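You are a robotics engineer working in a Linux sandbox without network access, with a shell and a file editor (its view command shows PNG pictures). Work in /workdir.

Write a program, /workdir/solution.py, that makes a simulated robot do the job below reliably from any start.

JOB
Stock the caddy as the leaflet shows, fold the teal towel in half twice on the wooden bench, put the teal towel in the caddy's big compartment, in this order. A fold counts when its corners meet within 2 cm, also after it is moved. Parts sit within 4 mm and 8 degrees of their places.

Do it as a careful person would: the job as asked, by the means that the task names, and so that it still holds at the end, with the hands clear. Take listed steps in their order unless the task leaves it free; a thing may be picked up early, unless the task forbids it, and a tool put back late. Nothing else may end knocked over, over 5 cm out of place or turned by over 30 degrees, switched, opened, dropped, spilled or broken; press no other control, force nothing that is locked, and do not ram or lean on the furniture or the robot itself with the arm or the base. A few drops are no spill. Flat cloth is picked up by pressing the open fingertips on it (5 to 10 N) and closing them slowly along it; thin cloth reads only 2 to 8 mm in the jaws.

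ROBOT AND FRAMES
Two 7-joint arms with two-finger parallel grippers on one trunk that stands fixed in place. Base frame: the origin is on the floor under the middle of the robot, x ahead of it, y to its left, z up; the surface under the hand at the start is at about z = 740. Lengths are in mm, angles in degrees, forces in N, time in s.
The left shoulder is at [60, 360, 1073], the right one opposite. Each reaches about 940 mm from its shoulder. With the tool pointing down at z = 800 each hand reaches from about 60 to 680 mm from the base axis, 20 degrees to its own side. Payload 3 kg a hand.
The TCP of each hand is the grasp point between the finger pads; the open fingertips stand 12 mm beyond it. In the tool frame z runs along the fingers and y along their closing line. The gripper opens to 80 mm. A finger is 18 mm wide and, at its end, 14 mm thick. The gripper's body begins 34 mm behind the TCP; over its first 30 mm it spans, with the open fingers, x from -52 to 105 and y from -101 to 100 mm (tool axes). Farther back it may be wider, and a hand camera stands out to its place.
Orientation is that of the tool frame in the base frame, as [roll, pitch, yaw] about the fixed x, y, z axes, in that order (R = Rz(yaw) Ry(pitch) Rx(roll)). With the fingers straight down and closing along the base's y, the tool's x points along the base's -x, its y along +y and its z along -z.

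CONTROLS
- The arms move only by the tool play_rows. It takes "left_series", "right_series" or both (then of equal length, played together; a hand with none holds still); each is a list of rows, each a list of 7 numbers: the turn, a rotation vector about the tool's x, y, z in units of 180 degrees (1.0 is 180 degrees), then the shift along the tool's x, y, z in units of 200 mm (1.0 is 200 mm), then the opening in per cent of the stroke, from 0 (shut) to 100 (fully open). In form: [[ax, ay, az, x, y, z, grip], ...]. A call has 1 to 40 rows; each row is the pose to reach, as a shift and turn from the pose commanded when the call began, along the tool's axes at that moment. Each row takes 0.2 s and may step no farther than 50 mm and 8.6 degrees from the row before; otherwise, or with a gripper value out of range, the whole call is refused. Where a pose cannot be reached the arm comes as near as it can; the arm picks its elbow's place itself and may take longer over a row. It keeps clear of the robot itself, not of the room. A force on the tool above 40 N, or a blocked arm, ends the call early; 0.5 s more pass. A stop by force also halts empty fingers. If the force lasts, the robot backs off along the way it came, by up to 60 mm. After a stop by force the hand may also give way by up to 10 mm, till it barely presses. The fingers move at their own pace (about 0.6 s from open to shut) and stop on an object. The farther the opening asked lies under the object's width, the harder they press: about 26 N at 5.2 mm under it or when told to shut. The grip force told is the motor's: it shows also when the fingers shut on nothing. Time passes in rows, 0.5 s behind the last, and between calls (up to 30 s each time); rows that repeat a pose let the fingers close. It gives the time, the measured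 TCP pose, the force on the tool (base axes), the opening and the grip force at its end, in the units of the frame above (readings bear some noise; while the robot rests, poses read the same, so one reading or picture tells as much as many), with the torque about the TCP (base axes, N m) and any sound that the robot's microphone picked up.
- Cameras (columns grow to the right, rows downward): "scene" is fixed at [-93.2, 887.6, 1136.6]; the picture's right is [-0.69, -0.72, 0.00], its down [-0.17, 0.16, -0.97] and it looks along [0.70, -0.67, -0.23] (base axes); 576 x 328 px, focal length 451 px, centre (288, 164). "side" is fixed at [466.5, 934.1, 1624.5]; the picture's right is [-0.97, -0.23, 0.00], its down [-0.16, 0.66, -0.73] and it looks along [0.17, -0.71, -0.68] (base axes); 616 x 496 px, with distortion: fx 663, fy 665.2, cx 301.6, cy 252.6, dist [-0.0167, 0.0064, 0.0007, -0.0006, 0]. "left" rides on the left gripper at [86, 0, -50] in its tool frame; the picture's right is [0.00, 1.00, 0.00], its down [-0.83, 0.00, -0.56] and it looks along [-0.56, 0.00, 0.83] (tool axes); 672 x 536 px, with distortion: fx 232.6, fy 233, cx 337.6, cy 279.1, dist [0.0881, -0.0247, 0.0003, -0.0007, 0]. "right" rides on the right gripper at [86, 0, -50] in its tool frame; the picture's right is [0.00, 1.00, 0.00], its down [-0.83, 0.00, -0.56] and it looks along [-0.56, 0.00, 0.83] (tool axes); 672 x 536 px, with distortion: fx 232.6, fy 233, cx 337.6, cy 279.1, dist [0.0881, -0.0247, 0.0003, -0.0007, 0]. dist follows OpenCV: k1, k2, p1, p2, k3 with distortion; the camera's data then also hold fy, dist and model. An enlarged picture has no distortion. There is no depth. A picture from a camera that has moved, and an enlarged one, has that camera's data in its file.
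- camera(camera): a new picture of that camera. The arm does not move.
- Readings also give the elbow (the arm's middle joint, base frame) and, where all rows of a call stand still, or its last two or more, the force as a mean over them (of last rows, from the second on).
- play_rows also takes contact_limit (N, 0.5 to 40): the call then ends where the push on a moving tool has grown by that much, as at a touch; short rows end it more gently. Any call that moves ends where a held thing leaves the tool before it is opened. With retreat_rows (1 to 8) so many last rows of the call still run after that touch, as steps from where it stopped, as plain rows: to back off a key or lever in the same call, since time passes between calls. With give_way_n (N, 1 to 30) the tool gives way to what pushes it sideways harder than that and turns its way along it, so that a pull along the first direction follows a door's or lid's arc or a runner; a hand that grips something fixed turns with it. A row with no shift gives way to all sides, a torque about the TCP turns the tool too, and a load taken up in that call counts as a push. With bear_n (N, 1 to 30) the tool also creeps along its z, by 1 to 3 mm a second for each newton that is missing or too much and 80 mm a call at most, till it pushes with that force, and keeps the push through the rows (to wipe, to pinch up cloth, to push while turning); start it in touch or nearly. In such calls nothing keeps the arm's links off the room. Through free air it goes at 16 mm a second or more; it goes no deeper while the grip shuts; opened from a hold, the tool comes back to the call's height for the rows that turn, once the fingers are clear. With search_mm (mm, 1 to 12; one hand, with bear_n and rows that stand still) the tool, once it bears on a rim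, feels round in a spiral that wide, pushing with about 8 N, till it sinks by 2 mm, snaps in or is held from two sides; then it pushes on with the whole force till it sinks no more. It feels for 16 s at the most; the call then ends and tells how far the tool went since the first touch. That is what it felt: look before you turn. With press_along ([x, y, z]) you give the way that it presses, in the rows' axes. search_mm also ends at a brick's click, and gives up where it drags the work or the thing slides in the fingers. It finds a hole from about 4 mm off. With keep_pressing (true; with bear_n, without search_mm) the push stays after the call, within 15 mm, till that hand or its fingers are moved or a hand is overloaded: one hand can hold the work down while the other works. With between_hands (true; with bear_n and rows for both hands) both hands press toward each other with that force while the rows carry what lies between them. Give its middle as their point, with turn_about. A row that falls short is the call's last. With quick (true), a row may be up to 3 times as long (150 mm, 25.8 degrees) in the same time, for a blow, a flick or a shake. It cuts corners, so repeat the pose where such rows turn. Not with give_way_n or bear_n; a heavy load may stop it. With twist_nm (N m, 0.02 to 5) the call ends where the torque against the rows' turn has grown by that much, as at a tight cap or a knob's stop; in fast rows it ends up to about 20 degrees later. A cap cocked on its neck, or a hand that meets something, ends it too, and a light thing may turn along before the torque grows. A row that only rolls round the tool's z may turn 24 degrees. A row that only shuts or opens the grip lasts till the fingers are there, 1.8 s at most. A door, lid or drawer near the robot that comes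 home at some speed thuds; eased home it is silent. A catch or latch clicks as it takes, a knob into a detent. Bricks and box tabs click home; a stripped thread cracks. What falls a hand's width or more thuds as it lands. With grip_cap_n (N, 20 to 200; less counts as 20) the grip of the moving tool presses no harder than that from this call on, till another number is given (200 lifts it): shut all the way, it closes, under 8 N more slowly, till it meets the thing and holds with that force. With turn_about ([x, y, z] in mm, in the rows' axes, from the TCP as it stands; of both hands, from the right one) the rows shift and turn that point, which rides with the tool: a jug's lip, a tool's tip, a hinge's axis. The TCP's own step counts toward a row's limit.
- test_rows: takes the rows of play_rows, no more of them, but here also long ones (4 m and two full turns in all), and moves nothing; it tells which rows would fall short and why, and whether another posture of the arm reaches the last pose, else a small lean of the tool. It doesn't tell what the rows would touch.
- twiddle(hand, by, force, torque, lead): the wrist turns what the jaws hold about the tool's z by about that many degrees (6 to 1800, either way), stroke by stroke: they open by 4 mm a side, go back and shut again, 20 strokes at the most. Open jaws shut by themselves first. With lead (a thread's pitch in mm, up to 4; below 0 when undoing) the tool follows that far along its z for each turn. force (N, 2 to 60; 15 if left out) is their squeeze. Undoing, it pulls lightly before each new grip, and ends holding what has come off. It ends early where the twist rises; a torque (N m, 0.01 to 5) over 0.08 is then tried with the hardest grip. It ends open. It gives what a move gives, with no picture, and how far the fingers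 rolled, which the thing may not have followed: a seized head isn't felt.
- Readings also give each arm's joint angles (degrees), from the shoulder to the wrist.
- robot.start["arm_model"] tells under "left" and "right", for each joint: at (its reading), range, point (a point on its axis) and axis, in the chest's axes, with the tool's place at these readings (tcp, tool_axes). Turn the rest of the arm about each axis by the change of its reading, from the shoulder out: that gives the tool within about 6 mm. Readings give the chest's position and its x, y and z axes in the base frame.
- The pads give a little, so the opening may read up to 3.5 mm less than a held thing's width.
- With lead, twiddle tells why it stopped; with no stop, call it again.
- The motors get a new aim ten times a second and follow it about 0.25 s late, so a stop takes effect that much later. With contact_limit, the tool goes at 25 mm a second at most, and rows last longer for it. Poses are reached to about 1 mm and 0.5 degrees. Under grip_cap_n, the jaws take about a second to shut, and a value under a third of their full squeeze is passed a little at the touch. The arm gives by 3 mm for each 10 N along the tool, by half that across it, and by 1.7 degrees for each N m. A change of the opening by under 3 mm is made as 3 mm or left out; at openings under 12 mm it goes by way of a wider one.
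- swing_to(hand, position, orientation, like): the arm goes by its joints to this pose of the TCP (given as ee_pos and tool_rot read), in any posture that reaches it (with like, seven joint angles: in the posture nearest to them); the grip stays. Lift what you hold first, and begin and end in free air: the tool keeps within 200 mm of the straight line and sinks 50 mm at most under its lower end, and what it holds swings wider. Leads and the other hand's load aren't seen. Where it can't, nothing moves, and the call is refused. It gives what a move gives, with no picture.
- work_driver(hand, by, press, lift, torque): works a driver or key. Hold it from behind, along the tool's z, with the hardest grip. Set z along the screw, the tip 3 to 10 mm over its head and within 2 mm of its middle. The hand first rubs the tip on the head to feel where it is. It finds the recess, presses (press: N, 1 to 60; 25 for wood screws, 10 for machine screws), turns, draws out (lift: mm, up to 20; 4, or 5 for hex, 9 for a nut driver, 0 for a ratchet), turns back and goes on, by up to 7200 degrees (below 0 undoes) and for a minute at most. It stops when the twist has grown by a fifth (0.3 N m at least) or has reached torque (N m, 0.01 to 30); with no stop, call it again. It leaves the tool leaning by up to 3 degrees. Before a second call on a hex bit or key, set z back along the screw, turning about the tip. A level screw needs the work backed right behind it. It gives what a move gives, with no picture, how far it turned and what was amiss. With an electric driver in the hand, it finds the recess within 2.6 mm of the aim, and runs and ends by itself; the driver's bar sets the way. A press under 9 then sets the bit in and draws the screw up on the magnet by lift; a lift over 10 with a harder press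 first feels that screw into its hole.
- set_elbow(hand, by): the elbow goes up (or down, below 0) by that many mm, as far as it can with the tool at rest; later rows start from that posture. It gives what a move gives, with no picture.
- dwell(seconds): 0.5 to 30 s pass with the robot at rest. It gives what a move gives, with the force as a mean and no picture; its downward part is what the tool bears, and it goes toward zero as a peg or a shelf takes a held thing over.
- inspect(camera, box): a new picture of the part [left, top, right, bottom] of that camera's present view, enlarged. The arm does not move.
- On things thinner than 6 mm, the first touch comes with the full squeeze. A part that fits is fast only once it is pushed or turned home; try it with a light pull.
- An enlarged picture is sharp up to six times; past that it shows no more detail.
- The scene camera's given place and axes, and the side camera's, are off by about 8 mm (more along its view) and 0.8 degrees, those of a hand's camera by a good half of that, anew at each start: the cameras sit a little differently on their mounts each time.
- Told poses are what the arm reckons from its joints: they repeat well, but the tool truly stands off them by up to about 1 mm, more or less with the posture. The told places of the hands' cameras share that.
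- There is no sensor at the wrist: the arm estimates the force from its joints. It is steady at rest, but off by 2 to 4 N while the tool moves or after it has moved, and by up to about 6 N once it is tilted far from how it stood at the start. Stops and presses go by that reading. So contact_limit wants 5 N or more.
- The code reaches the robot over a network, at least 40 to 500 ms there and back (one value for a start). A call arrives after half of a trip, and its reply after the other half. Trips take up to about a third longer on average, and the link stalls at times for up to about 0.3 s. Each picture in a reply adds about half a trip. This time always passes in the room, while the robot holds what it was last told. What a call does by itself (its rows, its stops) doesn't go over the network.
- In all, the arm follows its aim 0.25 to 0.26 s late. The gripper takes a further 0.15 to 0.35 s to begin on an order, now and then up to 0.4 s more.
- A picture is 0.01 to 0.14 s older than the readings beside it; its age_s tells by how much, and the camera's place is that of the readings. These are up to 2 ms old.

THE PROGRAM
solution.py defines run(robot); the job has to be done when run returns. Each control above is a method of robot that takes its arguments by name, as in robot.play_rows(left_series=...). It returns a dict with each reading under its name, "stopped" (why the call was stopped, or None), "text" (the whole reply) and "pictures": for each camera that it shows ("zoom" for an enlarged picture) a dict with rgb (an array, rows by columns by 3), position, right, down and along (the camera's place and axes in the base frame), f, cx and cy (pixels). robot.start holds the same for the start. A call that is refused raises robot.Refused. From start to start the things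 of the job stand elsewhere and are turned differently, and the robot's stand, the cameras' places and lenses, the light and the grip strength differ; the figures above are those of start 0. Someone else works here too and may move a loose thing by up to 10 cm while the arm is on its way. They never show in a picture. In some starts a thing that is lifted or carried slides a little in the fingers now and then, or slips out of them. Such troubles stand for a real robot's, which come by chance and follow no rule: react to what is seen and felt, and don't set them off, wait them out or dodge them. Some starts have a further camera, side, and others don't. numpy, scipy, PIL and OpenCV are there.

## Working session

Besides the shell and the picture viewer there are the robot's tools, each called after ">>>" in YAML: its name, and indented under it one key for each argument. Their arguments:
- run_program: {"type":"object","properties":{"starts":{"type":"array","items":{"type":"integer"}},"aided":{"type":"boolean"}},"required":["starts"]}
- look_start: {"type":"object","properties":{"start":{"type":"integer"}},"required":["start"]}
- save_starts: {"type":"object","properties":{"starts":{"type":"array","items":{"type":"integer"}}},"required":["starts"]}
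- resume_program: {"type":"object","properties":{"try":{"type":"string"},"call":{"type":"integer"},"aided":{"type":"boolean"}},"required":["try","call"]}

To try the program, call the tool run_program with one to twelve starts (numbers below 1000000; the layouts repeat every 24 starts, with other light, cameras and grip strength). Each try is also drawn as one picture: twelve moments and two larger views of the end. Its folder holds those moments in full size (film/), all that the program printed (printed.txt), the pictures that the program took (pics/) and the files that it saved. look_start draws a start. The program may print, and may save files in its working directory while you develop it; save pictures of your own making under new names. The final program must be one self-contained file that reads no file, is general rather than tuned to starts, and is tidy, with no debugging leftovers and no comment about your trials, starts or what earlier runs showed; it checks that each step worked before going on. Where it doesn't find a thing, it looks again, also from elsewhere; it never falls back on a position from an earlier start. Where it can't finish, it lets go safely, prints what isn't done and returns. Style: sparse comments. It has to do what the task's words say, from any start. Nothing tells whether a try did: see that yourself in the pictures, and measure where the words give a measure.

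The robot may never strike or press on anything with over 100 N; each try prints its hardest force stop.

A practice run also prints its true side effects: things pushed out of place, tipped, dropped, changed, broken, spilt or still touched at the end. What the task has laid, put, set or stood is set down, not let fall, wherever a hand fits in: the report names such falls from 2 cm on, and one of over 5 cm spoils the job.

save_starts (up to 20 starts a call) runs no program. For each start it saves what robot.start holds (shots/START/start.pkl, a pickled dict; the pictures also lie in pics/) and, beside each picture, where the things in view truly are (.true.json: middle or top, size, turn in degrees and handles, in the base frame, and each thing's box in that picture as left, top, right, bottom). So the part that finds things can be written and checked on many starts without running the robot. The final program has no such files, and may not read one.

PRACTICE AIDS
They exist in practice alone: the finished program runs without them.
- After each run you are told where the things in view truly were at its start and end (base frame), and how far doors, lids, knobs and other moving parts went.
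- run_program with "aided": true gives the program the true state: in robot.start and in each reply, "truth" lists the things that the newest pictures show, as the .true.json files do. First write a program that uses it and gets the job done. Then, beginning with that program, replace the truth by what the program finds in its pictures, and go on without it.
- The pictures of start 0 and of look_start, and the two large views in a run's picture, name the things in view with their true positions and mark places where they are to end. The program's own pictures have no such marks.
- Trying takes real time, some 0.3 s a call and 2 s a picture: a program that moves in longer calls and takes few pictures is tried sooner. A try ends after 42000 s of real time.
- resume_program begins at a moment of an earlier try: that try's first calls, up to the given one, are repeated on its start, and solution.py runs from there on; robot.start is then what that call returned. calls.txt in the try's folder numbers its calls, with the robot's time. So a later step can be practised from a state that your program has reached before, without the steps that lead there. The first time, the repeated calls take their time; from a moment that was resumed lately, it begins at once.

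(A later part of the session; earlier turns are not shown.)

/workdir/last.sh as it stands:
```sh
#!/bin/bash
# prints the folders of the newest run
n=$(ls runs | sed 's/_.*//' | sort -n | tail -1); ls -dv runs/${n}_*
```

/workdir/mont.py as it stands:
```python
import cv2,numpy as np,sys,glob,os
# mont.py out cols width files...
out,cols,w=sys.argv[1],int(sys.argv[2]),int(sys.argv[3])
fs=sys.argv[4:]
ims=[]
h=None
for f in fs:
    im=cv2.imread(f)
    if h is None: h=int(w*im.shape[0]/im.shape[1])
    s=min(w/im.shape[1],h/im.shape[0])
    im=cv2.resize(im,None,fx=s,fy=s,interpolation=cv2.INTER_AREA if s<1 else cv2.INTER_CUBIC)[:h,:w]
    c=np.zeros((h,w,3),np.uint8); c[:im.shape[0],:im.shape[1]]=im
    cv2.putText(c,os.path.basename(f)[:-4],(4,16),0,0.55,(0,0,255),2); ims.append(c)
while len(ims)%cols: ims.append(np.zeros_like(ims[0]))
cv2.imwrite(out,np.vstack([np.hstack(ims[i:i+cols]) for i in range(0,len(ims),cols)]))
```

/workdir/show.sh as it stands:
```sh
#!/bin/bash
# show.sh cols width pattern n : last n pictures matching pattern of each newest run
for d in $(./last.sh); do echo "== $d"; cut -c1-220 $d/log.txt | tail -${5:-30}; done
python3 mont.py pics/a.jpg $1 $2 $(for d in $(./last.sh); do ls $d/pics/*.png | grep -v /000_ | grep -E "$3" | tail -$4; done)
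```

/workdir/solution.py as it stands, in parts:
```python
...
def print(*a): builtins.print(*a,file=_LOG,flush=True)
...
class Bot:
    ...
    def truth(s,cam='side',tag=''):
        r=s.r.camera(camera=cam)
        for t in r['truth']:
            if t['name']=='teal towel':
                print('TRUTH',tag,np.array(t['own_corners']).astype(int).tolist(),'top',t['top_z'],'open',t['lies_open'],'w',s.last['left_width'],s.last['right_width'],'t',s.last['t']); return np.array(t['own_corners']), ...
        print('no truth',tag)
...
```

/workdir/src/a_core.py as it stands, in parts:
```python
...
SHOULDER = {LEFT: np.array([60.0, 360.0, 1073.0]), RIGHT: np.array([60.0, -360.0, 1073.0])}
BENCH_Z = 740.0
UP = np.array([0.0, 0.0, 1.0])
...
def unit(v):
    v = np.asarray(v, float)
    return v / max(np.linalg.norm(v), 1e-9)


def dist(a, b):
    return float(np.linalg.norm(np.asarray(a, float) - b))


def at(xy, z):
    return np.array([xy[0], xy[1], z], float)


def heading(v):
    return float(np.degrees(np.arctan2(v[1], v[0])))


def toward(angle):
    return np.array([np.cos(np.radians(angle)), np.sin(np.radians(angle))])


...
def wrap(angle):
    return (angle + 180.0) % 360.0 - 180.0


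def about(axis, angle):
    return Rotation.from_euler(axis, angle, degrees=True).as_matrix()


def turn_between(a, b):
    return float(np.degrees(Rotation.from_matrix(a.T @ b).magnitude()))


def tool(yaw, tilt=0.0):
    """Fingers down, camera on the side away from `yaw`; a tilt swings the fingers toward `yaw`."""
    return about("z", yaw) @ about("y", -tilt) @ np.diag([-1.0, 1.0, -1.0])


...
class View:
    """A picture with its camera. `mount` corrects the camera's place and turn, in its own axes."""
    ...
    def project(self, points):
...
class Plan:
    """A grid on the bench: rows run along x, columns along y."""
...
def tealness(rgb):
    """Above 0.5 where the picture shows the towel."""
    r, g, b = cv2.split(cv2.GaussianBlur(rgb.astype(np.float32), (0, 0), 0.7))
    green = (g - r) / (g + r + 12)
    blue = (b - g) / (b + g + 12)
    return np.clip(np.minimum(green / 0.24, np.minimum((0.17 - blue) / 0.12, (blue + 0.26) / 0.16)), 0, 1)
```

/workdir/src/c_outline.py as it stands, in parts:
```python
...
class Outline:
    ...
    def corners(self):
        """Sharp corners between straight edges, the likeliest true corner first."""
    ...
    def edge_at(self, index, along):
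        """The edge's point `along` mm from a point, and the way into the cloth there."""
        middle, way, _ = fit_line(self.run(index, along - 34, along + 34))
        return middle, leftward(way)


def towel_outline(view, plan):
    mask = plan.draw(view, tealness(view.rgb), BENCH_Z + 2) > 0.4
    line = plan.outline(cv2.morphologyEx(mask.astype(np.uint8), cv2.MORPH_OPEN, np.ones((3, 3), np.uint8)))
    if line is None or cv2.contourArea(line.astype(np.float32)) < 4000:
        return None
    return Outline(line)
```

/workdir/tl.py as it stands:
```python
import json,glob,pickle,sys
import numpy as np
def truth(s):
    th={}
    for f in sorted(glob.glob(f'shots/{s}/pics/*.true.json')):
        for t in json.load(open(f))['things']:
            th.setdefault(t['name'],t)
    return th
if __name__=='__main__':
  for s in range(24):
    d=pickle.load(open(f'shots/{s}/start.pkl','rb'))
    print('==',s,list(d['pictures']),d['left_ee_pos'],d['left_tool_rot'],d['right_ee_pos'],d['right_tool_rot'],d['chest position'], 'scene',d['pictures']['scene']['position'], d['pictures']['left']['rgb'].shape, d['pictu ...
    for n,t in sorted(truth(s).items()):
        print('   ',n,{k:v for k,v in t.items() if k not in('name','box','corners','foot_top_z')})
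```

View /workdir/pics/a.jpg

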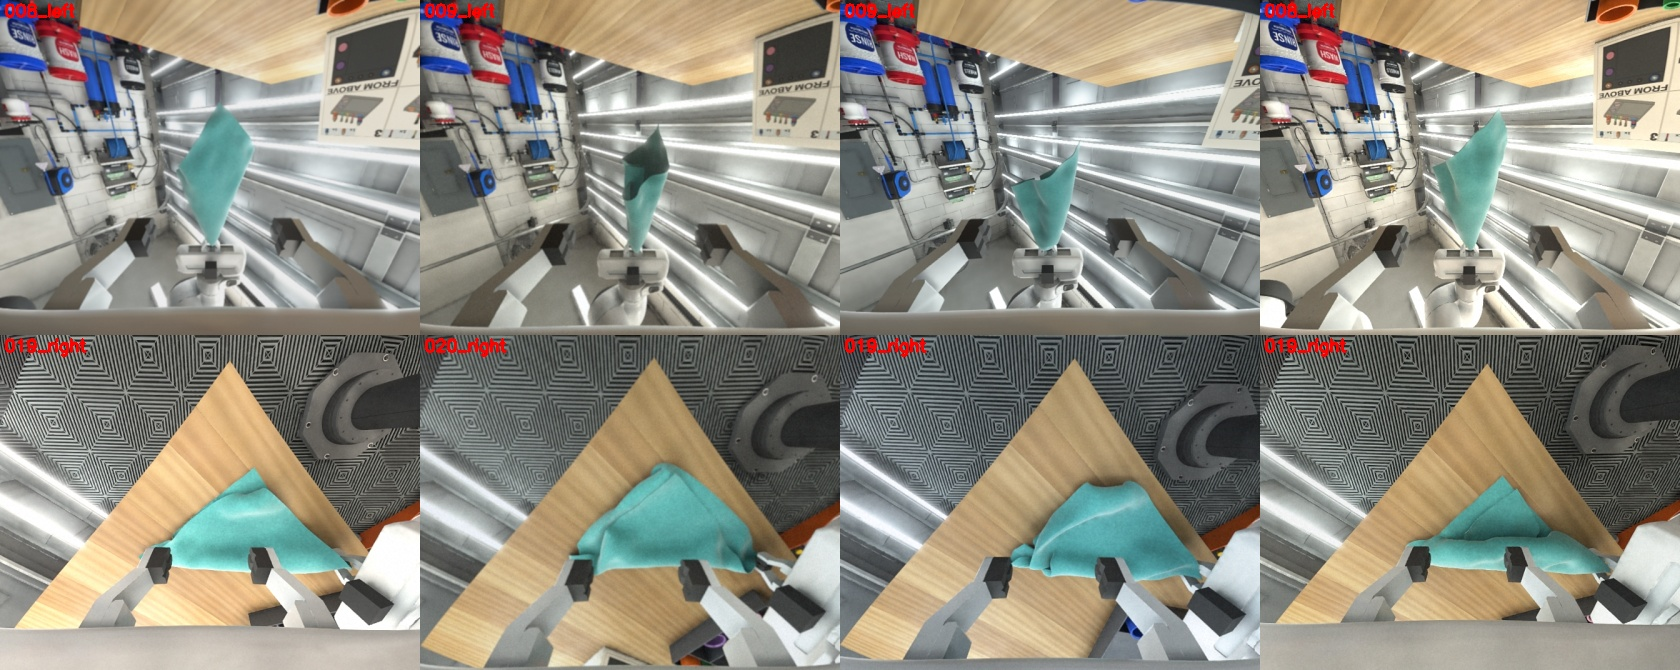

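```bash
cd /workdir && grep -H "hang" runs/00[5-9]_*/log.txt | cut -c1-200; python3 mont.py pics/a.jpg 5 380 $(for d in runs/00[6-8]_*; do ls $d/pics/*left.png | grep -v 000_ | head -1; done)
```

```text
runs/007_start0/log.txt:TRUTH hang [[770, -278, 761], [676, -231, 741], [691, -235, 742], [779, -332, 778]] top 821.0 open 0.35 w 0.0 2.5 t 36.4
runs/007_start14/log.txt:TRUTH hang [[771, -376, 763], [687, -401, 741], [705, -344, 741], [776, -453, 784]] top 820.0 open 0.35 w 0.0 3.1 t 32.1
runs/007_start18/log.txt:TRUTH hang [[723, -411, 745], [708, -370, 741], [688, -404, 747], [791, -487, 788]] top 813.0 open 0.29 w 0.0 4.1 t 28.9
runs/007_start9/log.txt:TRUTH hang [[765, -255, 745], [777, -293, 741], [736, -256, 762], [849, -349, 762]] top 810.0 open 0.27 w 0.0 2.0 t 30.0
runs/008_start0/log.txt:TRUTH hang [[635, -143, 1046], [688, -169, 924], [591, -158, 1012], [588, -187, 1233]] top 1266.0 open 0.19 w 79.9 2.7 t 16.3
runs/008_start14/log.txt:TRUTH hang [[618, -229, 1068], [679, -266, 949], [597, -229, 1032], [593, -300, 1250]] top 1284.0 open 0.16 w 80.0 2.5 t 23.8
runs/008_start18/log.txt:TRUTH hang [[586, -283, 1083], [652, -268, 954], [621, -306, 1020], [587, -350, 1261]] top 1281.0 open 0.18 w 79.9 2.6 t 16.1
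runs/008_start9/log.txt:TRUTH hang [[663, -152, 1030], [756, -146, 936], [650, -207, 1030], [670, -173, 1218]] top 1267.0 open 0.16 w 80.0 2.1 t 18.3
runs/009_start0/log.txt:TRUTH hang [[646, -196, 1024], [646, -150, 902], [669, -206, 987], [711, -221, 1221]] top 1248.0 open 0.18 w 79.9 2.7 t 15.8
runs/009_start14/log.txt:TRUTH hang [[646, -278, 1046], [721, -275, 931], [635, -283, 1011], [704, -326, 1229]] top 1265.0 open 0.15 w 80.0 2.5 t 20.3
runs/009_start18/log.txt:TRUTH hang [[655, -382, 1058], [689, -272, 960], [718, -384, 1043], [709, -377, 1239]] top 1261.0 open 0.16 w 79.9 2.6 t 17.4
runs/009_start9/log.txt:TRUTH hang [[710, -214, 1012], [705, -111, 907], [715, -228, 1015], [739, -202, 1202]] top 1248.0 open 0.2 w 80.0 2.1 t 19.8
```

View /workdir/pics/a.jpg

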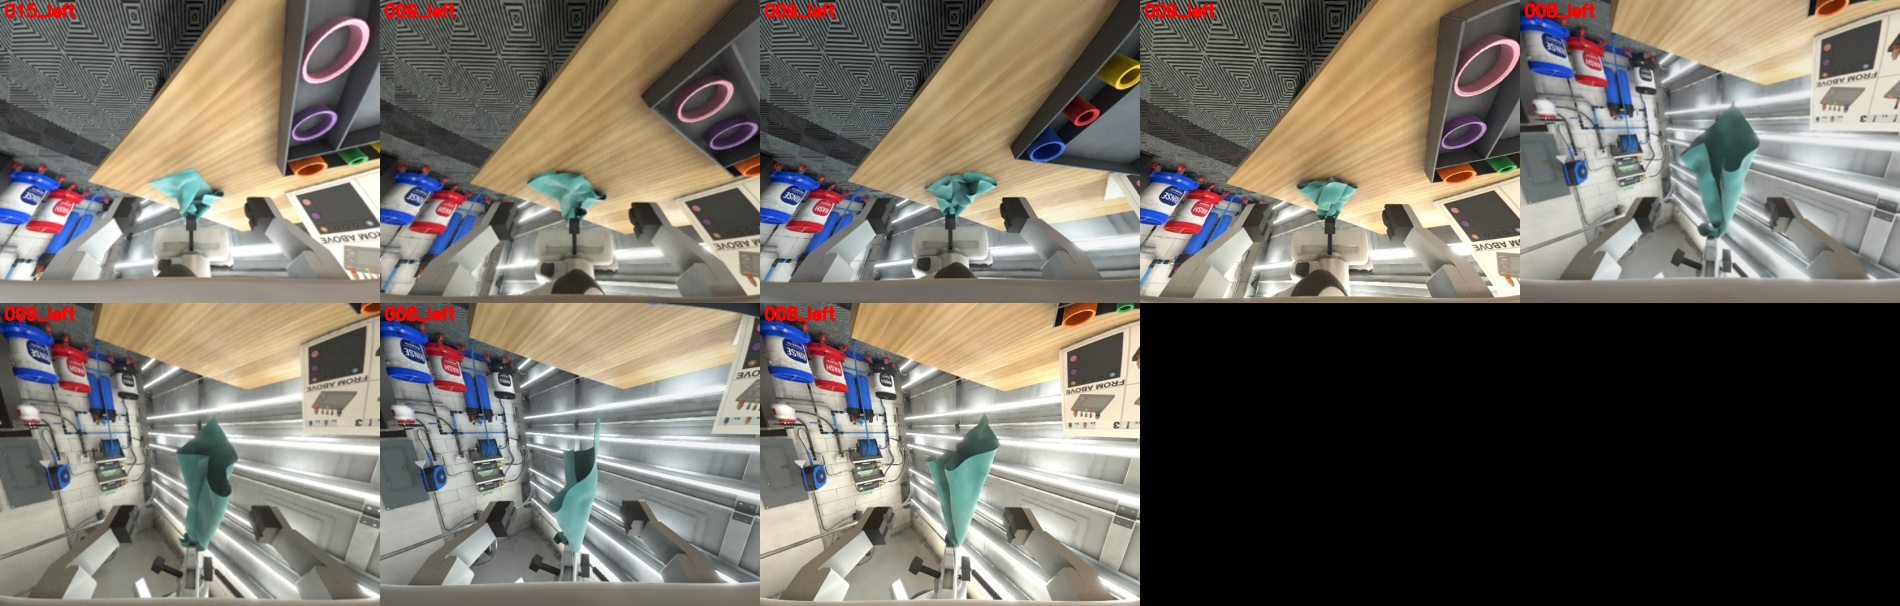

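```bash
cd /workdir && cat > src/b_hands.py <<'E'


# ---------------------------------------------------------------- moving

class To:
    """A waypoint; what is left out stays as it was. The grip is the opening in mm."""

    def __init__(self, p=None, R=None, grip=None):
        self.p, self.R, self.grip = None if p is None else np.array(p, float), R, grip

    def after(self, last):
        return To(*(old if new is None else new for new, old in
                    ((self.p, last.p), (self.R, last.R), (self.grip, last.grip))))


def between(a, b, share):
    turn = Rotation.from_matrix(a.R.T @ b.R).as_rotvec() * share
    return To(a.p + (b.p - a.p) * share, a.R @ Rotation.from_rotvec(turn).as_matrix(), b.grip)


def wrist(hand, p, R):
    """Where the wrist stands when it is as near to the shoulder as this pose allows."""
    axis = R[:, 2]
    flange = p - 207 * axis
    back = SHOULDER[hand] - flange
    return flange + 88 * unit(back - axis * (back @ axis))


def slack(hand, p, R):
    """How much farther the arm could stretch."""
    return 712 - dist(wrist(hand, np.asarray(p, float), R), SHOULDER[hand])


def leaning(hand, p, R, most=30):
    """R, leant away from the shoulder as far as it takes to reach p."""
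    out = heading(p[:2] - SHOULDER[hand][:2])
    for lean in range(0, most + 1, 3):
        leant = about("z", out) @ about("y", -lean) @ about("z", -out) @ R
        if slack(hand, p, leant) > 8:
            break
    return leant


class Hands:
    def __init__(self, robot):
        self.robot = robot
        self.read = robot.start if "t" in robot.start else robot.dwell(seconds=0.5)
        self.grip = {h: min(self.width(h), OPEN) if self.width(h) > 12 else 0.0 for h in SHOULDER}
        self.sunk = {h: np.zeros(3) for h in SHOULDER}
        self.mount = {h: np.zeros(6) for h in SHOULDER}

    def p(self, hand):
        return np.array(self.read[hand + "_ee_pos"], float)

    def R(self, hand):
        return about("xyz", self.read[hand + "_tool_rot"])

    def width(self, hand):
        return float(self.read[hand + "_width"])

    def now(self, hand):
        return To(self.p(hand) + self.sunk[hand], self.R(hand), self.grip[hand])

    def look(self, hand):
        return View(self.robot.camera(camera=hand)["pictures"][hand], self.mount[hand])

    def steps(self, paths, step, turn):
        last = {h: self.now(h) for h in paths}
        steps = {h: [] for h in paths}
        for k in range(max(map(len, paths.values()))):
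            aim = {h: (path[k] if k < len(path) else To()).after(last[h]) for h, path in paths.items()}
            n = max(max(dist(aim[h].p, last[h].p) / step, turn_between(aim[h].R, last[h].R) / turn) for h in paths)
            n = max(int(np.ceil(n)), 1)
            for h in paths:
                steps[h] += [between(last[h], aim[h], i / n) for i in range(1, n + 1)]
            last = aim
        return steps

    def rows(self, hand, steps):
        now = self.now(hand)
        return [[float(v) for v in (*Rotation.from_matrix(now.R.T @ s.R).as_rotvec() / np.pi,
                                    *now.R.T @ (s.p - now.p) / 200, s.grip * 100 / OPEN)] for s in steps]

    def move(self, paths, step=42.0, turn=7.5, **options):
        """Plays the hands' waypoints side by side; returns why the move was stopped, or None."""
        steps = self.steps(paths, step, turn)
        total = len(next(iter(steps.values())))
        for first in range(0, total, 38):
            part = {h: s[first:first + 38] for h, s in steps.items()}
            series = {h + "_series": self.rows(h, s) for h, s in part.items()}
            self.read = self.robot.play_rows(**series, **options)
            for h, s in part.items():
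                self.grip[h] = s[-1].grip
                way = self.R(h) @ options.get("press_along", UP)
                self.sunk[h] = way * 0.33 * options.get("bear_n", 0)
            if self.read["stopped"]:
                note("stopped", self.read["stopped"])
                return self.read["stopped"]
        for h, s in steps.items():
            if not options and dist(self.p(h), s[-1].p) > 8:
                note("short", h, s[-1].p, self.p(h), self.read[h + "_joint angles"])
                return "out of reach"
        return None

    def go(self, hand, *path, **options):
        return self.move({hand: list(path)}, **options)

    def rise(self, hand, z, **options):
        if self.p(hand)[2] < z:
            return self.go(hand, To(at(self.p(hand), z)), **options)

    def set_grip(self, hand, grip):
        self.go(hand, *[To(grip=grip)] * 3)
        return self.width(hand)

    def pinch(self, hand, xy, R, opening=70.0, level=BENCH_Z):
        """Presses the open fingertips on cloth and closes them slowly; returns the width held."""
        self.go(hand, To(at(xy, level + 60), R, opening))
        self.go(hand, To(at(xy, level + 17)), step=22)
        closing = [To(grip=g) for g in [opening, *np.linspace(opening, 0, 9)]]
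        self.go(hand, *closing, bear_n=7, press_along=[float(v) for v in -R[2]])
        note("pinch", hand, xy, self.p(hand)[2], self.width(hand))
        return self.width(hand)
E
sed -i 's/^UP = .*/OPEN = 80.0\nUP = np.array([0.0, 0.0, 1.0])/' src/a_core.py
cat > dev.py <<'E'


# ---------------------------------------------------------------- DEV ONLY
import time as _time
_LOG = open("log.txt", "w")
def _fmt(w):
    if isinstance(w, (np.ndarray, list, tuple)):
        try:
            a = np.array(w, float)
            return str(np.round(a, 1 if np.abs(a).max() < 100 else 0).tolist()).replace(".0,", ",").replace(".0]", "]").replace(" ", "")
        except Exception:
            return str(w)
    return "%.1f" % w if isinstance(w, (float, np.floating)) else str(w)
class Spy:
    me = None
    def __init__(s, robot):
        s._r = robot; s.start = robot.start; s.Refused = robot.Refused; s.n = 0; s.t = robot.start.get("t", 0)
        s.truth = {t["name"]: t for t in robot.start.get("truth", [])}; Spy.me = s
    def __getattr__(s, k):
        f = getattr(s._r, k)
        def call(**kw):
            r = f(**kw); s.n += 1; s.t = r.get("t", s.t)
            if k in ("camera", "inspect"):
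                for t in r.get("truth", []):
                    s.truth[t["name"]] = t
                    if t["name"] == "teal towel" and DEV_TOWEL:
                        note("  TRUTH", kw["camera"], t["own_corners"], "top", t["top_z"], "open", str(t["lies_open"]))
            return r
        return call
DEV_TOWEL = True
def note(*words):
    s = Spy.me
    print("%3d %5.1f" % (s.n, s.t) if s else "", *map(_fmt, words), file=_LOG, flush=True)
E
cat > build.sh <<'E'
#!/bin/bash
# build.sh [probe.py] : src + dev + probe -> solution.py ; build.sh final : src only
if [ "$1" = final ]; then cat src/*.py > solution.py; else cat src/*.py dev.py $1 > solution.py; fi
python3 -m py_compile solution.py
E
chmod +x build.sh
python3 - <<'E'
import re
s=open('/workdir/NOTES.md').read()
s+="- ./build.sh probe.py = src/*.py + dev.py (Spy logs truth, note->log.txt) + probe; ./build.sh final = src only.\n- Side corners of a hanging towel are nested (15-55mm apart): no in-air grab of them. Decided: do all towel work AFTER stocking; two-hand lay-fold (comb over front edge, reverse) for fold 1.\n"
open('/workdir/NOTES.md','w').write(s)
E
cat t_out.py
```

```text
exec(open('src/a_core.py').read()+open('src/c_outline.py').read())
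from tl import *
ims=[]
for s in range(24):
    d=pickle.load(open(f'shots/{s}/start.pkl','rb')); t=truth(s)['teal towel']
    v=View(d['pictures']['right']); c=np.array(t['centre'][:2])
    pl=Plan(c-160,c+160); o=towel_outline(v,pl)
    im=pl.draw(v,v.rgb,742)[:,:,::-1].copy()
    px=lambda p:tuple(int(x) for x in (np.array(p[:2])-pl.low)[::-1])
    for p in o.points: im[px(p)[::-1]]=0
    for k,cn in enumerate(o.corners()):
        cv2.circle(im,px(cn['tip']),5,(0,0,255) if k==0 else (255,0,0),1)
        cv2.putText(im,f"{cn['score']:.1f} {cn['edges'][1]},{cn['edges'][-1]}",px(cn['tip']-[8,50]),0,0.4,(0,0,0),1)
    cv2.drawMarker(im,px(t['own_corners'][3]),(255,0,255),0,8)
    ims.append(im)
cv2.imwrite('pics/a.jpg',np.vstack([np.hstack(ims[i:i+6]) for i in range(0,24,6)]))
```

```bash
cd /workdir && cat > q1.py <<'E'

def meet(rays):
    """The point nearest to all (eye, direction) rays, and its mean distance from them."""
    flat = [np.eye(3) - np.outer(d, d) for _, d in rays]
    p = np.linalg.solve(sum(flat), sum(m @ e for m, (e, _) in zip(flat, rays)))
    return p, float(np.mean([np.linalg.norm(m @ (p - e)) for m, (e, _) in zip(flat, rays)]))

def hanging_tip(views, hold):
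    tips, bodies = [], []
    for view in views:
        mask = (tealness(view.rgb) > 0.4).astype(np.uint8)
        count, labels = cv2.connectedComponents(mask)
        plumb = np.round(view.project(hold - np.outer(np.arange(60, 260, 5), UP))).astype(int)
        near = cv2.dilate(cv2.polylines(np.zeros_like(mask), [plumb], False, 1), np.ones((21, 21), np.uint8))
        votes = np.bincount(labels[near > 0], minlength=count)[1:]
        if not votes.any():
            return None
        pixels = np.argwhere(labels == votes.argmax() + 1)[:, ::-1]
        rays = view.rays(pixels)
        facing = at(unit((hold - view.eye)[:2]), 0)
        points = view.eye + rays * (((hold - view.eye) @ facing) / (rays @ facing))[:, None]
        low = points[:, 2].min()
        tips.append((view.eye, unit(rays[points[:, 2] < low + 2.5].mean(0))))
        bodies.append((view.eye, unit(rays[np.abs(points[:, 2] - low - 35) < 5].mean(0))))
    tip, miss = meet(tips)
    note("tip", tip, miss, "body", meet(bodies)[0])
    return tip, unit(meet(bodies)[0] - tip)

def top_view(h, xy, z=980):
    p = at(xy, z)
    h.rise(RIGHT, 850)
    h.go(RIGHT, To(p, leaning(RIGHT, p, tool(0, -25)), OPEN))
    return h.look(RIGHT)

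def to_lay(h, c0):
    x0, y0 = c0
    plan = Plan(c0 - 40, c0 + [450, 470])
    o = towel_outline(top_view(h, c0 + [160, 190]), plan)
    c = o.corners()[0]
    side = max(c["edges"], key=c["edges"].get)
    p, inward = o.edge_at(c["index"], side * 60)
    note("corner", c["tip"], c["edges"], "side", side, "p", p, heading(inward))
    for depth, opening in ((16, 64), (24, 76)):
        xy = p + inward * depth
        if h.pinch(RIGHT, xy, leaning(RIGHT, at(xy, 755), tool(heading(inward))), opening) > 0.8:
            break
        h.go(RIGHT, To(at(xy, 800), grip=70))
    N = at(c0 + [130, 230], 1270)
    h.go(RIGHT, To(at(xy, 800)), To(at(o.middle, 1020), tool(30)), To(N, tool(130)))
    RL = tool(-50, 75); w = RL[:, 2]
    for attempt in range(2):
        views = []
        for sideways in (70, -70):
            h.go(LEFT, To(at(N, 1010) - w * 220 + RL[:, 1] * sideways, RL, OPEN))
            views.append(h.look(LEFT))
        tip, up = hanging_tip(views, h.p(RIGHT))
        flare = (tip - h.p(RIGHT))[:2]
        off = wrap(130 - heading(flare))
        note("flare", flare, off)
        if attempt or abs(off) < 45 or np.linalg.norm(flare) < 25:
            break
        yaw = 130 + off
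        yaw = yaw if yaw < 215 else (215 if yaw < 240 else yaw - 360)
        h.go(RIGHT, *[To(R=tool(130 + (yaw - 130) * k / 3)) for k in (1, 2, 3)])
    g = tip + up * 24
    h.go(LEFT, To(g - w * 90), To(g + w * 3), step=30)
    note("left holds", h.set_grip(LEFT, 0))
    span = dist(h.p(LEFT), h.p(RIGHT)); note("span", span)
    u = toward(-50); v = toward(40)
    C = at(c0 + [100, 335], 830)
    P = at(C[:2] + u * np.sqrt((span - 3) ** 2 - 65 ** 2), 765)
    start = (C + P) / 2 - at(v, 0) * 120; start[2] = 1020
    M0 = (h.p(LEFT) + h.p(RIGHT)) / 2; d0 = unit(h.p(RIGHT) - h.p(LEFT))
    turn = Rotation.align_vectors([at(u, 0)], [d0])[0].as_rotvec()
    ways = {LEFT: [], RIGHT: []}
    for k in (0.25, 0.5, 0.75, 1):
        d = Rotation.from_rotvec(turn * k).apply(d0) * (span / 2 - (10 if k < 1 else 2))
        m = M0 + (start - M0) * k
        ways[LEFT].append(To(m - d, tool(-50, 75 - 30 * k)))
        ways[RIGHT].append(To(m + d, tool(130)))
    h.move(ways, step=32)
    h.robot.camera(camera="side")
    C1, P1 = h.p(LEFT), h.p(RIGHT)
    back = at(v, 0)
    h.move({LEFT: [To(at(C - back * 270, 990)), To(at(C - back * 250, 945)), To(at(C - back * 180, 935)), To(C, tool(-50, 35))],
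            RIGHT: [To(at(P - back * 270, 960)), To(at(P - back * 250, 915)), To(at(P - back * 180, 905)), To(P, leaning(RIGHT, P, tool(130)))]}, step=28)
    h.set_grip(RIGHT, 70)
    h.rise(RIGHT, 860)
    h.go(RIGHT, To(at(c0 + [120, 100], 930), tool(60)), To(R=tool(0, -20), grip=OPEN))
    return h.look(RIGHT)

def run(robot):
    robot = Spy(robot); h = Hands(robot)
    b = robot.truth["wooden bench"]["top"]; c0 = np.array([b[0] - 405, b[1] - 615])
    to_lay(h, c0)
E
./build.sh q1.py
```

```text
(no output)
```

>>> run_program:
  starts: [0,5,9,14,18,20]
  aided: true

```text
start 0: the program ran to its end; ended at 58 s after 24 calls; force stops 0; side effects: kit towel is still touched; picture: runs/010_start0/film.png
truly, at the start (base frame, mm): grey caddy middle [726.0, 94.0, 762.0], turned -110.0 degrees; green brush middle [652.0, 425.0, 758.0], turned -90.0 degrees; red brush middle [652.0, 385.0, 758.0], turned -90.0 degrees; yellow brush middle [652.0, 345.0, 758.0], turned -90.0 degrees; orange bottle middle [858.0, 419.0, 805.0], turned -90.0 degrees; blue bottle middle [858.0, 351.0, 805.0], turned -90.0 degrees; purple jar middle [784.0, 349.0, 768.0], turned -90.0 degrees; pink jar middle [784.0, 421.0, 768.0], turned -90.0 degrees; teal towel middle [691.0, -304.0, 759.0], its own corners [[695.0, -267.0, 742.0], [781.0, -342.0, 741.0], [719.0, -344.0, 783.0], [552.0, -250.0, 741.0]], 34% lying open; wooden bench top [930.0, 150.0, 740.0], turned -90.0 degrees; caddy's big compartment top [712.0, 136.0, 744.0], turned -110.0 degrees
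truly, at the end (base frame, mm): grey caddy middle [726.0, 94.0, 762.0], turned -110.0 degrees; green brush middle [652.0, 425.0, 758.0], turned -90.0 degrees; red brush middle [652.0, 385.0, 758.0], turned -90.0 degrees; yellow brush middle [652.0, 345.0, 758.0], turned -90.0 degrees; orange bottle middle [858.0, 419.0, 805.0], turned -90.0 degrees; blue bottle middle [858.0, 351.0, 805.0], turned -90.0 degrees; purple jar middle [784.0, 349.0, 768.0], turned -90.0 degrees; pink jar middle [784.0, 421.0, 768.0], turned -90.0 degrees; teal towel middle [692.0, -266.0, 770.0], its own corners [[619.0, -348.0, 744.0], [612.0, -110.0, 839.0], [620.0, -326.0, 742.0], [791.0, -328.0, 741.0]], 34% lying open; wooden bench top [930.0, 150.0, 740.0], turned -90.0 degrees; caddy's big compartment top [712.0, 136.0, 744.0], turned -110.0 degrees

start 5: the program ran to its end; ended at 61 s after 19 calls; force stops 0; side effects: kit towel is still touched; picture: runs/010_start5/film.png
truly, at the start (base frame, mm): grey caddy middle [735.0, -21.0, 762.0], turned -162.0 degrees; green brush middle [652.0, 275.0, 758.0], turned -90.0 degrees; red brush middle [652.0, 235.0, 758.0], turned -90.0 degrees; yellow brush middle [652.0, 195.0, 758.0], turned -90.0 degrees; orange bottle middle [821.0, 390.0, 801.0], turned 63.0 degrees; blue bottle middle [858.0, 201.0, 805.0], turned -90.0 degrees; purple jar middle [784.0, 199.0, 768.0], turned -90.0 degrees; pink jar middle [784.0, 271.0, 768.0], turned -90.0 degrees; teal towel middle [709.0, -463.0, 763.0], its own corners [[725.0, -443.0, 741.0], [760.0, -536.0, 741.0], [735.0, -499.0, 793.0], [600.0, -396.0, 741.0]], 26% lying open; wooden bench top [930.0, 0.0, 740.0], turned -90.0 degrees; caddy's big compartment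 top [759.0, 16.0, 744.0], turned -162.0 degrees; white drying tray middle [730.0, 235.0, 749.0], turned -90.0 degrees
truly, at the end (base frame, mm): grey caddy middle [735.0, -21.0, 762.0], turned -162.0 degrees; green brush middle [652.0, 275.0, 758.0], turned -90.0 degrees; red brush middle [652.0, 235.0, 758.0], turned -90.0 degrees; yellow brush middle [652.0, 195.0, 758.0], turned -90.0 degrees; orange bottle middle [821.0, 390.0, 801.0], turned 63.0 degrees; blue bottle middle [858.0, 201.0, 805.0], turned -90.0 degrees; purple jar middle [784.0, 199.0, 768.0], turned -90.0 degrees; pink jar middle [784.0, 271.0, 768.0], turned -90.0 degrees; teal towel middle [686.0, -390.0, 765.0], its own corners [[555.0, -487.0, 741.0], [605.0, -257.0, 824.0], [649.0, -451.0, 742.0], [832.0, -452.0, 741.0]], 45% lying open; wooden bench top [930.0, 0.0, 740.0], turned -90.0 degrees; caddy's big compartment top [759.0, 16.0, 744.0], turned -162.0 degrees

start 9: the program ran to its end; ended at 59 s after 24 calls; force stops 0; side effects: kit towel is still touched; picture: runs/010_start9/film.png
truly, at the start (base frame, mm): grey caddy middle [795.0, 101.0, 762.0], turned -110.0 degrees; green brush middle [702.0, 425.0, 758.0], turned -90.0 degrees; red brush middle [702.0, 385.0, 758.0], turned -90.0 degrees; yellow brush middle [702.0, 345.0, 758.0], turned -90.0 degrees; orange bottle middle [916.0, 526.0, 801.0], turned 66.0 degrees; blue bottle middle [908.0, 351.0, 805.0], turned -90.0 degrees; purple jar middle [834.0, 349.0, 768.0], turned -90.0 degrees; pink jar middle [834.0, 421.0, 768.0], turned -90.0 degrees; teal towel middle [753.0, -281.0, 761.0], its own corners [[775.0, -280.0, 741.0], [816.0, -344.0, 756.0], [765.0, -334.0, 781.0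], [689.0, -170.0, 741.0]], 28% lying open; wooden bench top [980.0, 150.0, 740.0], turned -90.0 degrees; caddy's big compartment top [780.0, 144.0, 744.0], turned -110.0 degrees; white drying tray middle [780.0, 385.0, 749.0], turned -90.0 degrees
truly, at the end (base frame, mm): grey caddy middle [795.0, 101.0, 762.0], turned -110.0 degrees; green brush middle [702.0, 425.0, 758.0], turned -90.0 degrees; red brush middle [702.0, 385.0, 758.0], turned -90.0 degrees; yellow brush middle [702.0, 345.0, 758.0], turned -90.0 degrees; orange bottle middle [916.0, 526.0, 801.0], turned 66.0 degrees; blue bottle middle [908.0, 351.0, 805.0], turned -90.0 degrees; purple jar middle [834.0, 349.0, 768.0], turned -90.0 degrees; pink jar middle [834.0, 421.0, 768.0], turned -90.0 degrees; teal towel middle [739.0, -243.0, 766.0], its own corners [[647.0, -349.0, 741.0], [664.0, -102.0, 835.0], [654.0, -277.0, 742.0], [819.0, -334.0, 741.0]], 37% lying open; caddy's big compartment top [780.0, 144.0, 744.0], turned -110.0 degrees

start 14: the program ran to its end; ended at 58 s after 19 calls; force stops 0; side effects: kit towel is still touched; picture: runs/010_start14/film.png
truly, at the start (base frame, mm): grey caddy middle [720.0, 16.0, 762.0], turned -79.0 degrees; green brush middle [652.0, 325.0, 758.0], turned -90.0 degrees; red brush middle [652.0, 285.0, 758.0], turned -90.0 degrees; yellow brush middle [652.0, 245.0, 758.0], turned -90.0 degrees; orange bottle middle [887.0, 391.0, 801.0], turned 49.0 degrees; blue bottle middle [858.0, 251.0, 805.0], turned -90.0 degrees; purple jar middle [784.0, 249.0, 768.0], turned -90.0 degrees; pink jar middle [784.0, 321.0, 768.0], turned -90.0 degrees; teal towel middle [744.0, -402.0, 759.0], its own corners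 [[762.0, -409.0, 741.0], [774.0, -503.0, 741.0], [735.0, -454.0, 781.0], [688.0, -275.0, 741.0]], 31% lying open; wooden bench top [930.0, 50.0, 740.0], turned -90.0 degrees; caddy's big compartment top [686.0, 45.0, 744.0], turned -79.0 degrees; white drying tray middle [730.0, 285.0, 749.0], turned -90.0 degrees
truly, at the end (base frame, mm): grey caddy middle [720.0, 16.0, 762.0], turned -79.0 degrees; green brush middle [652.0, 325.0, 758.0], turned -90.0 degrees; red brush middle [652.0, 285.0, 758.0], turned -90.0 degrees; yellow brush middle [652.0, 245.0, 758.0], turned -90.0 degrees; orange bottle middle [887.0, 391.0, 801.0], turned 49.0 degrees; blue bottle middle [858.0, 251.0, 805.0], turned -90.0 degrees; purple jar middle [784.0, 249.0, 768.0], turned -90.0 degrees; pink jar middle [784.0, 321.0, 768.0], turned -90.0 degrees; teal towel middle [691.0, -349.0, 770.0], its own corners [[577.0, -409.0, 741.0], [606.0, -209.0, 829.0], [622.0, -400.0, 741.0], [803.0, -431.0, 743.0]], 36% lying open; wooden bench top [930.0, 50.0, 740.0], turned -90.0 degrees; caddy's big compartment top [686.0, 45.0, 744.0], turned -79.0 degrees

start 18: the program ran to its end; ended at 62 s after 24 calls; force stops 0; side effects: kit towel is still touched; picture: runs/010_start18/film.png
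truly, at the start (base frame, mm): grey caddy middle [738.0, -57.0, 762.0], turned 124.0 degrees; green brush middle [652.0, 275.0, 758.0], turned -90.0 degrees; red brush middle [652.0, 235.0, 758.0], turned -90.0 degrees; yellow brush middle [652.0, 195.0, 758.0], turned -90.0 degrees; orange bottle middle [839.0, 383.0, 801.0], turned 124.0 degrees; blue bottle middle [858.0, 201.0, 805.0], turned -90.0 degrees; purple jar middle [784.0, 199.0, 768.0], turned -90.0 degrees; pink jar middle [784.0, 271.0, 768.0], turned -90.0 degrees; teal towel middle [714.0, -494.0, 761.0], its own corners [[724.0, -475.0, 741.0], [806.0, -534.0, 741.0], [747.0, -526.0, 787.0], [582.0, -446.0, 741.0]], 31% lying open; wooden bench top [930.0, 0.0, 740.0], turned -90.0 degrees; caddy's big compartment top [780.0, -71.0, 744.0], turned 124.0 degrees; white drying tray middle [730.0, 235.0, 749.0], turned -90.0 degrees
truly, at the end (base frame, mm): grey caddy middle [738.0, -57.0, 762.0], turned 124.0 degrees; green brush middle [652.0, 275.0, 758.0], turned -90.0 degrees; red brush middle [652.0, 235.0, 758.0], turned -90.0 degrees; yellow brush middle [652.0, 195.0, 758.0], turned -90.0 degrees; orange bottle middle [839.0, 383.0, 801.0], turned 124.0 degrees; blue bottle middle [858.0, 201.0, 805.0], turned -90.0 degrees; purple jar middle [784.0, 199.0, 768.0], turned -90.0 degrees; pink jar middle [784.0, 271.0, 768.0], turned -90.0 degrees; teal towel middle [688.0, -397.0, 765.0], its own corners [[545.0, -447.0, 743.0], [601.0, -266.0, 837.0], [648.0, -486.0, 741.0], [767.0, -524.0, 741.0]], 47% lying open; wooden bench top [930.0, 0.0, 740.0], turned -90.0 degrees; caddy's big compartment top [780.0, -71.0, 744.0], turned 124.0 degrees

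start 20: the program ran to its end; ended at 41 s after 19 calls; force stops 0; side effects: kit towel is still touched; picture: runs/010_start20/film.png
truly, at the start (base frame, mm): grey caddy middle [748.0, 154.0, 762.0], turned -124.0 degrees; green brush middle [652.0, 475.0, 758.0], turned -90.0 degrees; red brush middle [652.0, 435.0, 758.0], turned -90.0 degrees; yellow brush middle [652.0, 395.0, 758.0], turned -90.0 degrees; orange bottle middle [855.0, 454.0, 805.0], turned -99.0 degrees; blue bottle middle [858.0, 401.0, 805.0], turned -90.0 degrees; purple jar middle [784.0, 399.0, 768.0], turned -90.0 degrees; pink jar middle [784.0, 471.0, 768.0], turned -90.0 degrees; teal towel middle [675.0, -213.0, 759.0], its own corners [[693.0, -212.0, 741.0], [728.0, -285.0, 741.0], [656.0, -280.0, 775.0], [610.0, -79.0, 741.0]], 32% lying open; wooden bench top [930.0, 200.0, 740.0], turned -90.0 degrees; caddy's big compartment top [744.0, 199.0, 744.0], turned -124.0 degrees
truly, at the end (base frame, mm): grey caddy middle [748.0, 154.0, 762.0], turned -124.0 degrees; green brush middle [652.0, 475.0, 758.0], turned -90.0 degrees; red brush middle [652.0, 435.0, 758.0], turned -90.0 degrees; yellow brush middle [652.0, 395.0, 758.0], turned -90.0 degrees; orange bottle middle [855.0, 454.0, 805.0], turned -99.0 degrees; blue bottle middle [858.0, 401.0, 805.0], turned -90.0 degrees; purple jar middle [784.0, 399.0, 768.0], turned -90.0 degrees; pink jar middle [784.0, 471.0, 768.0], turned -90.0 degrees; teal towel middle [699.0, -192.0, 765.0], its own corners [[620.0, -214.0, 741.0], [613.0, -65.0, 801.0], [595.0, -311.0, 741.0], [862.0, -269.0, 783.0]], 51% lying open; wooden bench top [930.0, 200.0, 740.0], turned -90.0 degrees; caddy's big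 compartment top [744.0, 199.0, 744.0], turned -124.0 degrees
```

```bash
cd /workdir && ./show.sh 4 470 "side|right" 2 14
```

```text
== runs/010_start0
  2   1.8 corner [546,-249] {1: 124, -1: 196} side -1 p [608,-242] -86.8
  5  11.9 pinch right [609,-258] 754.6 2.9
  8  23.9   TRUTH left [[713,-277,1062],[616,-290,994],[568,-220,1094],[676,-220,1234]] top 1277.0 open 0.13
 10  28.9   TRUTH left [[713,-277,1062],[614,-289,995],[569,-219,1094],[676,-219,1234]] top 1277.0 open 0.13
 10  28.9 tip [620,-287,996] 1.4 body [640,-270,1032]
 10  28.9 flare [-35.5,-53.7] -106.6
 13  34.0   TRUTH left [[608,-285,1062],[595,-196,996],[672,-147,1092],[664,-260,1236]] top 1277.0 open 0.13
 15  35.5   TRUTH left [[608,-284,1061],[601,-192,994],[675,-150,1091],[664,-260,1236]] top 1277.0 open 0.13
 15  35.5 tip [598,-188,995] 0.4 body [614,-204,1023]
 15  35.5 flare [-58.4,45.3] -12.2
 17  40.2 left holds 1.5
 17  40.2 span 263.3
 19  45.6   TRUTH side [[650,-343,846],[518,-183,1025],[665,-322,861],[715,-391,984]] top 1045.0 open 0.22
 24  58.2   TRUTH right [[619,-348,744],[612,-110,839],[620,-326,742],[791,-328,741]] top 853.0 open 0.34
== runs/010_start5
  2   2.2   TRUTH right [[725,-443,741],[760,-536,741],[735,-499,793],[600,-396,741]] top 802.0 open 0.26
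  2   2.2 corner [592,-381] {1: 58, -1: 118} side -1 p [653,-398] -117.5
  5  18.6 pinch right [646,-412] 755.3 6.7
  8  32.6   TRUTH left [[699,-446,1046],[623,-318,1019],[633,-426,1195],[693,-399,1214]] top 1304.0 open 0.12
 10  35.0   TRUTH left [[698,-446,1046],[623,-319,1019],[634,-426,1195],[693,-399,1214]] top 1304.0 open 0.12
 10  35.0 tip [635,-349,1027] 3.8 body [620,-354,1054]
 10  35.0 flare [-24,35.2] 5.7
 12  40.7 left holds 2.0
 12  40.7 span 227.2
 14  44.0   TRUTH side [[632,-471,808],[511,-333,1008],[634,-536,940],[711,-535,965]] top 1054.0 open 0.18
 19  60.0   TRUTH right [[555,-487,741],[605,-257,824],[649,-451,742],[832,-452,741]] top 855.0 open 0.45
== runs/010_start9
  2   1.7 corner [683,-176] {1: 94, -1: 166} side -1 p [742,-197] -114.7
  5  12.1 pinch right [735,-212] 755.5 3.7
  8  23.5   TRUTH left [[765,-232,1093],[667,-301,1011],[635,-170,1098],[734,-236,1222]] top 1291.0 open 0.15
 10  26.0   TRUTH left [[765,-230,1094],[667,-300,1011],[635,-170,1098],[734,-236,1222]] top 1291.0 open 0.15
 10  26.0 tip [660,-284,1019] 4.6 body [664,-246,1049]
 10  26.0 flare [-45.1,-49.7] -97.8
 13  31.6   TRUTH left [[702,-292,1093],[648,-185,1009],[777,-171,1096],[699,-263,1223]] top 1292.0 open 0.14
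 15  33.5   TRUTH left [[701,-293,1094],[647,-186,1009],[777,-170,1097],[699,-263,1223]] top 1292.0 open 0.15
 15  33.5 tip [646,-186,1015] 3.3 body [658,-186,1041]
 15  33.5 flare [-59.9,47.3] -11.7
 17  38.8 left holds 2.3
 17  38.8 span 242.4
 19  44.1   TRUTH side [[670,-378,874],[569,-177,1020],[713,-286,871],[760,-398,971]] top 1048.0 open 0.27
 24  58.6   TRUTH right [[647,-349,741],[664,-102,835],[654,-277,742],[819,-334,741]] top 860.0 open 0.37
== runs/010_start14
  2   2.1   TRUTH right [[762,-409,741],[774,-503,741],[735,-454,781],[688,-275,741]] top 795.0 open 0.31
  2   2.1 corner [684,-260] {1: 76, -1: 94} side -1 p [730,-306] -131.7
  5  18.2 pinch right [719,-318] 754.7 7.1
  8  32.7   TRUTH left [[674,-300,1056],[596,-306,1001],[633,-274,1094],[693,-341,1233]] top 1274.0 open 0.13
 10  35.2   TRUTH left [[674,-300,1056],[596,-305,1001],[634,-273,1094],[693,-341,1233]] top 1274.0 open 0.13
 10  35.2 tip [599,-301,1002] 0.0 body [597,-304,1029]
 10  35.2 flare [-57.3,35.8] -18.0
 12  41.2 left holds 1.9
 12  41.2 span 252.2
 14  44.3   TRUTH side [[625,-410,840],[511,-284,1015],[651,-401,853],[724,-502,980]] top 1051.0 open 0.21
 19  58.0   TRUTH right [[577,-409,741],[606,-209,829],[622,-400,741],[803,-431,743]] top 861.0 open 0.36
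== runs/010_start18
  2   1.8 corner [578,-443] {1: 118, -1: 64} side 1 p [592,-499] 24.3
  5  13.6 pinch right [606,-492] 755.4 8.1
  8  24.4   TRUTH left [[608,-374,1036],[704,-347,966],[608,-392,1094],[649,-398,1231]] top 1276.0 open 0.13
 10  25.9   TRUTH left [[607,-374,1036],[703,-347,966],[608,-392,1093],[649,-398,1231]] top 1276.0 open 0.13
 10  25.9 tip [695,-353,978] 8.7 body [688,-354,1012]
 10  25.9 flare [39.6,31.5] 91.5
 13  31.7   TRUTH left [[652,-428,1035],[624,-335,965],[659,-431,1092],[669,-391,1230]] top 1274.0 open 0.13
 15  33.2   TRUTH left [[653,-428,1035],[624,-335,965],[660,-432,1092],[669,-391,1230]] top 1274.0 open 0.13
 15  33.2 tip [623,-343,966] 0.5 body [620,-356,994]
 15  33.2 flare [-32.8,41.2] 1.5
 17  42.6 left holds 1.9
 17  42.6 span 285.1
 19  47.5   TRUTH side [[607,-436,846],[509,-340,1021],[638,-511,866],[709,-579,979]] top 1052.0 open 0.22
 24  61.8   TRUTH right [[545,-447,743],[601,-266,837],[648,-486,741],[767,-524,741]] top 864.0 open 0.47
== runs/010_start20
  2   1.6   TRUTH right [[693,-212,741],[728,-285,741],[656,-280,775],[610,-79,741]] top 804.0 open 0.32
  2   1.6 corner [611,-69] {1: 148, -1: 76} side 1 p [583,-123] -17.0
  5   7.5 pinch right [598,-128] 753.8 3.4
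  8  17.6   TRUTH left [[683,-108,1045],[587,-156,941],[685,-208,1037],[646,-191,1233]] top 1279.0 open 0.15
 10  20.3   TRUTH left [[680,-109,1045],[587,-157,941],[685,-208,1037],[646,-191,1234]] top 1279.0 open 0.14
 10  20.3 tip [592,-152,955] 8.0 body [606,-158,980]
 10  20.3 flare [-62.7,33.2] -22.1
 12  25.9 left holds 2.0
 12  25.9 span 300.0
 14  28.9   TRUTH side [[643,-215,860],[523,-143,990],[633,-310,840],[709,-390,987]] top 1045.0 open 0.25
 19  41.2   TRUTH right [[620,-214,741],[613,-65,801],[595,-311,741],[862,-269,783]] top 852.0 open 0.51
```

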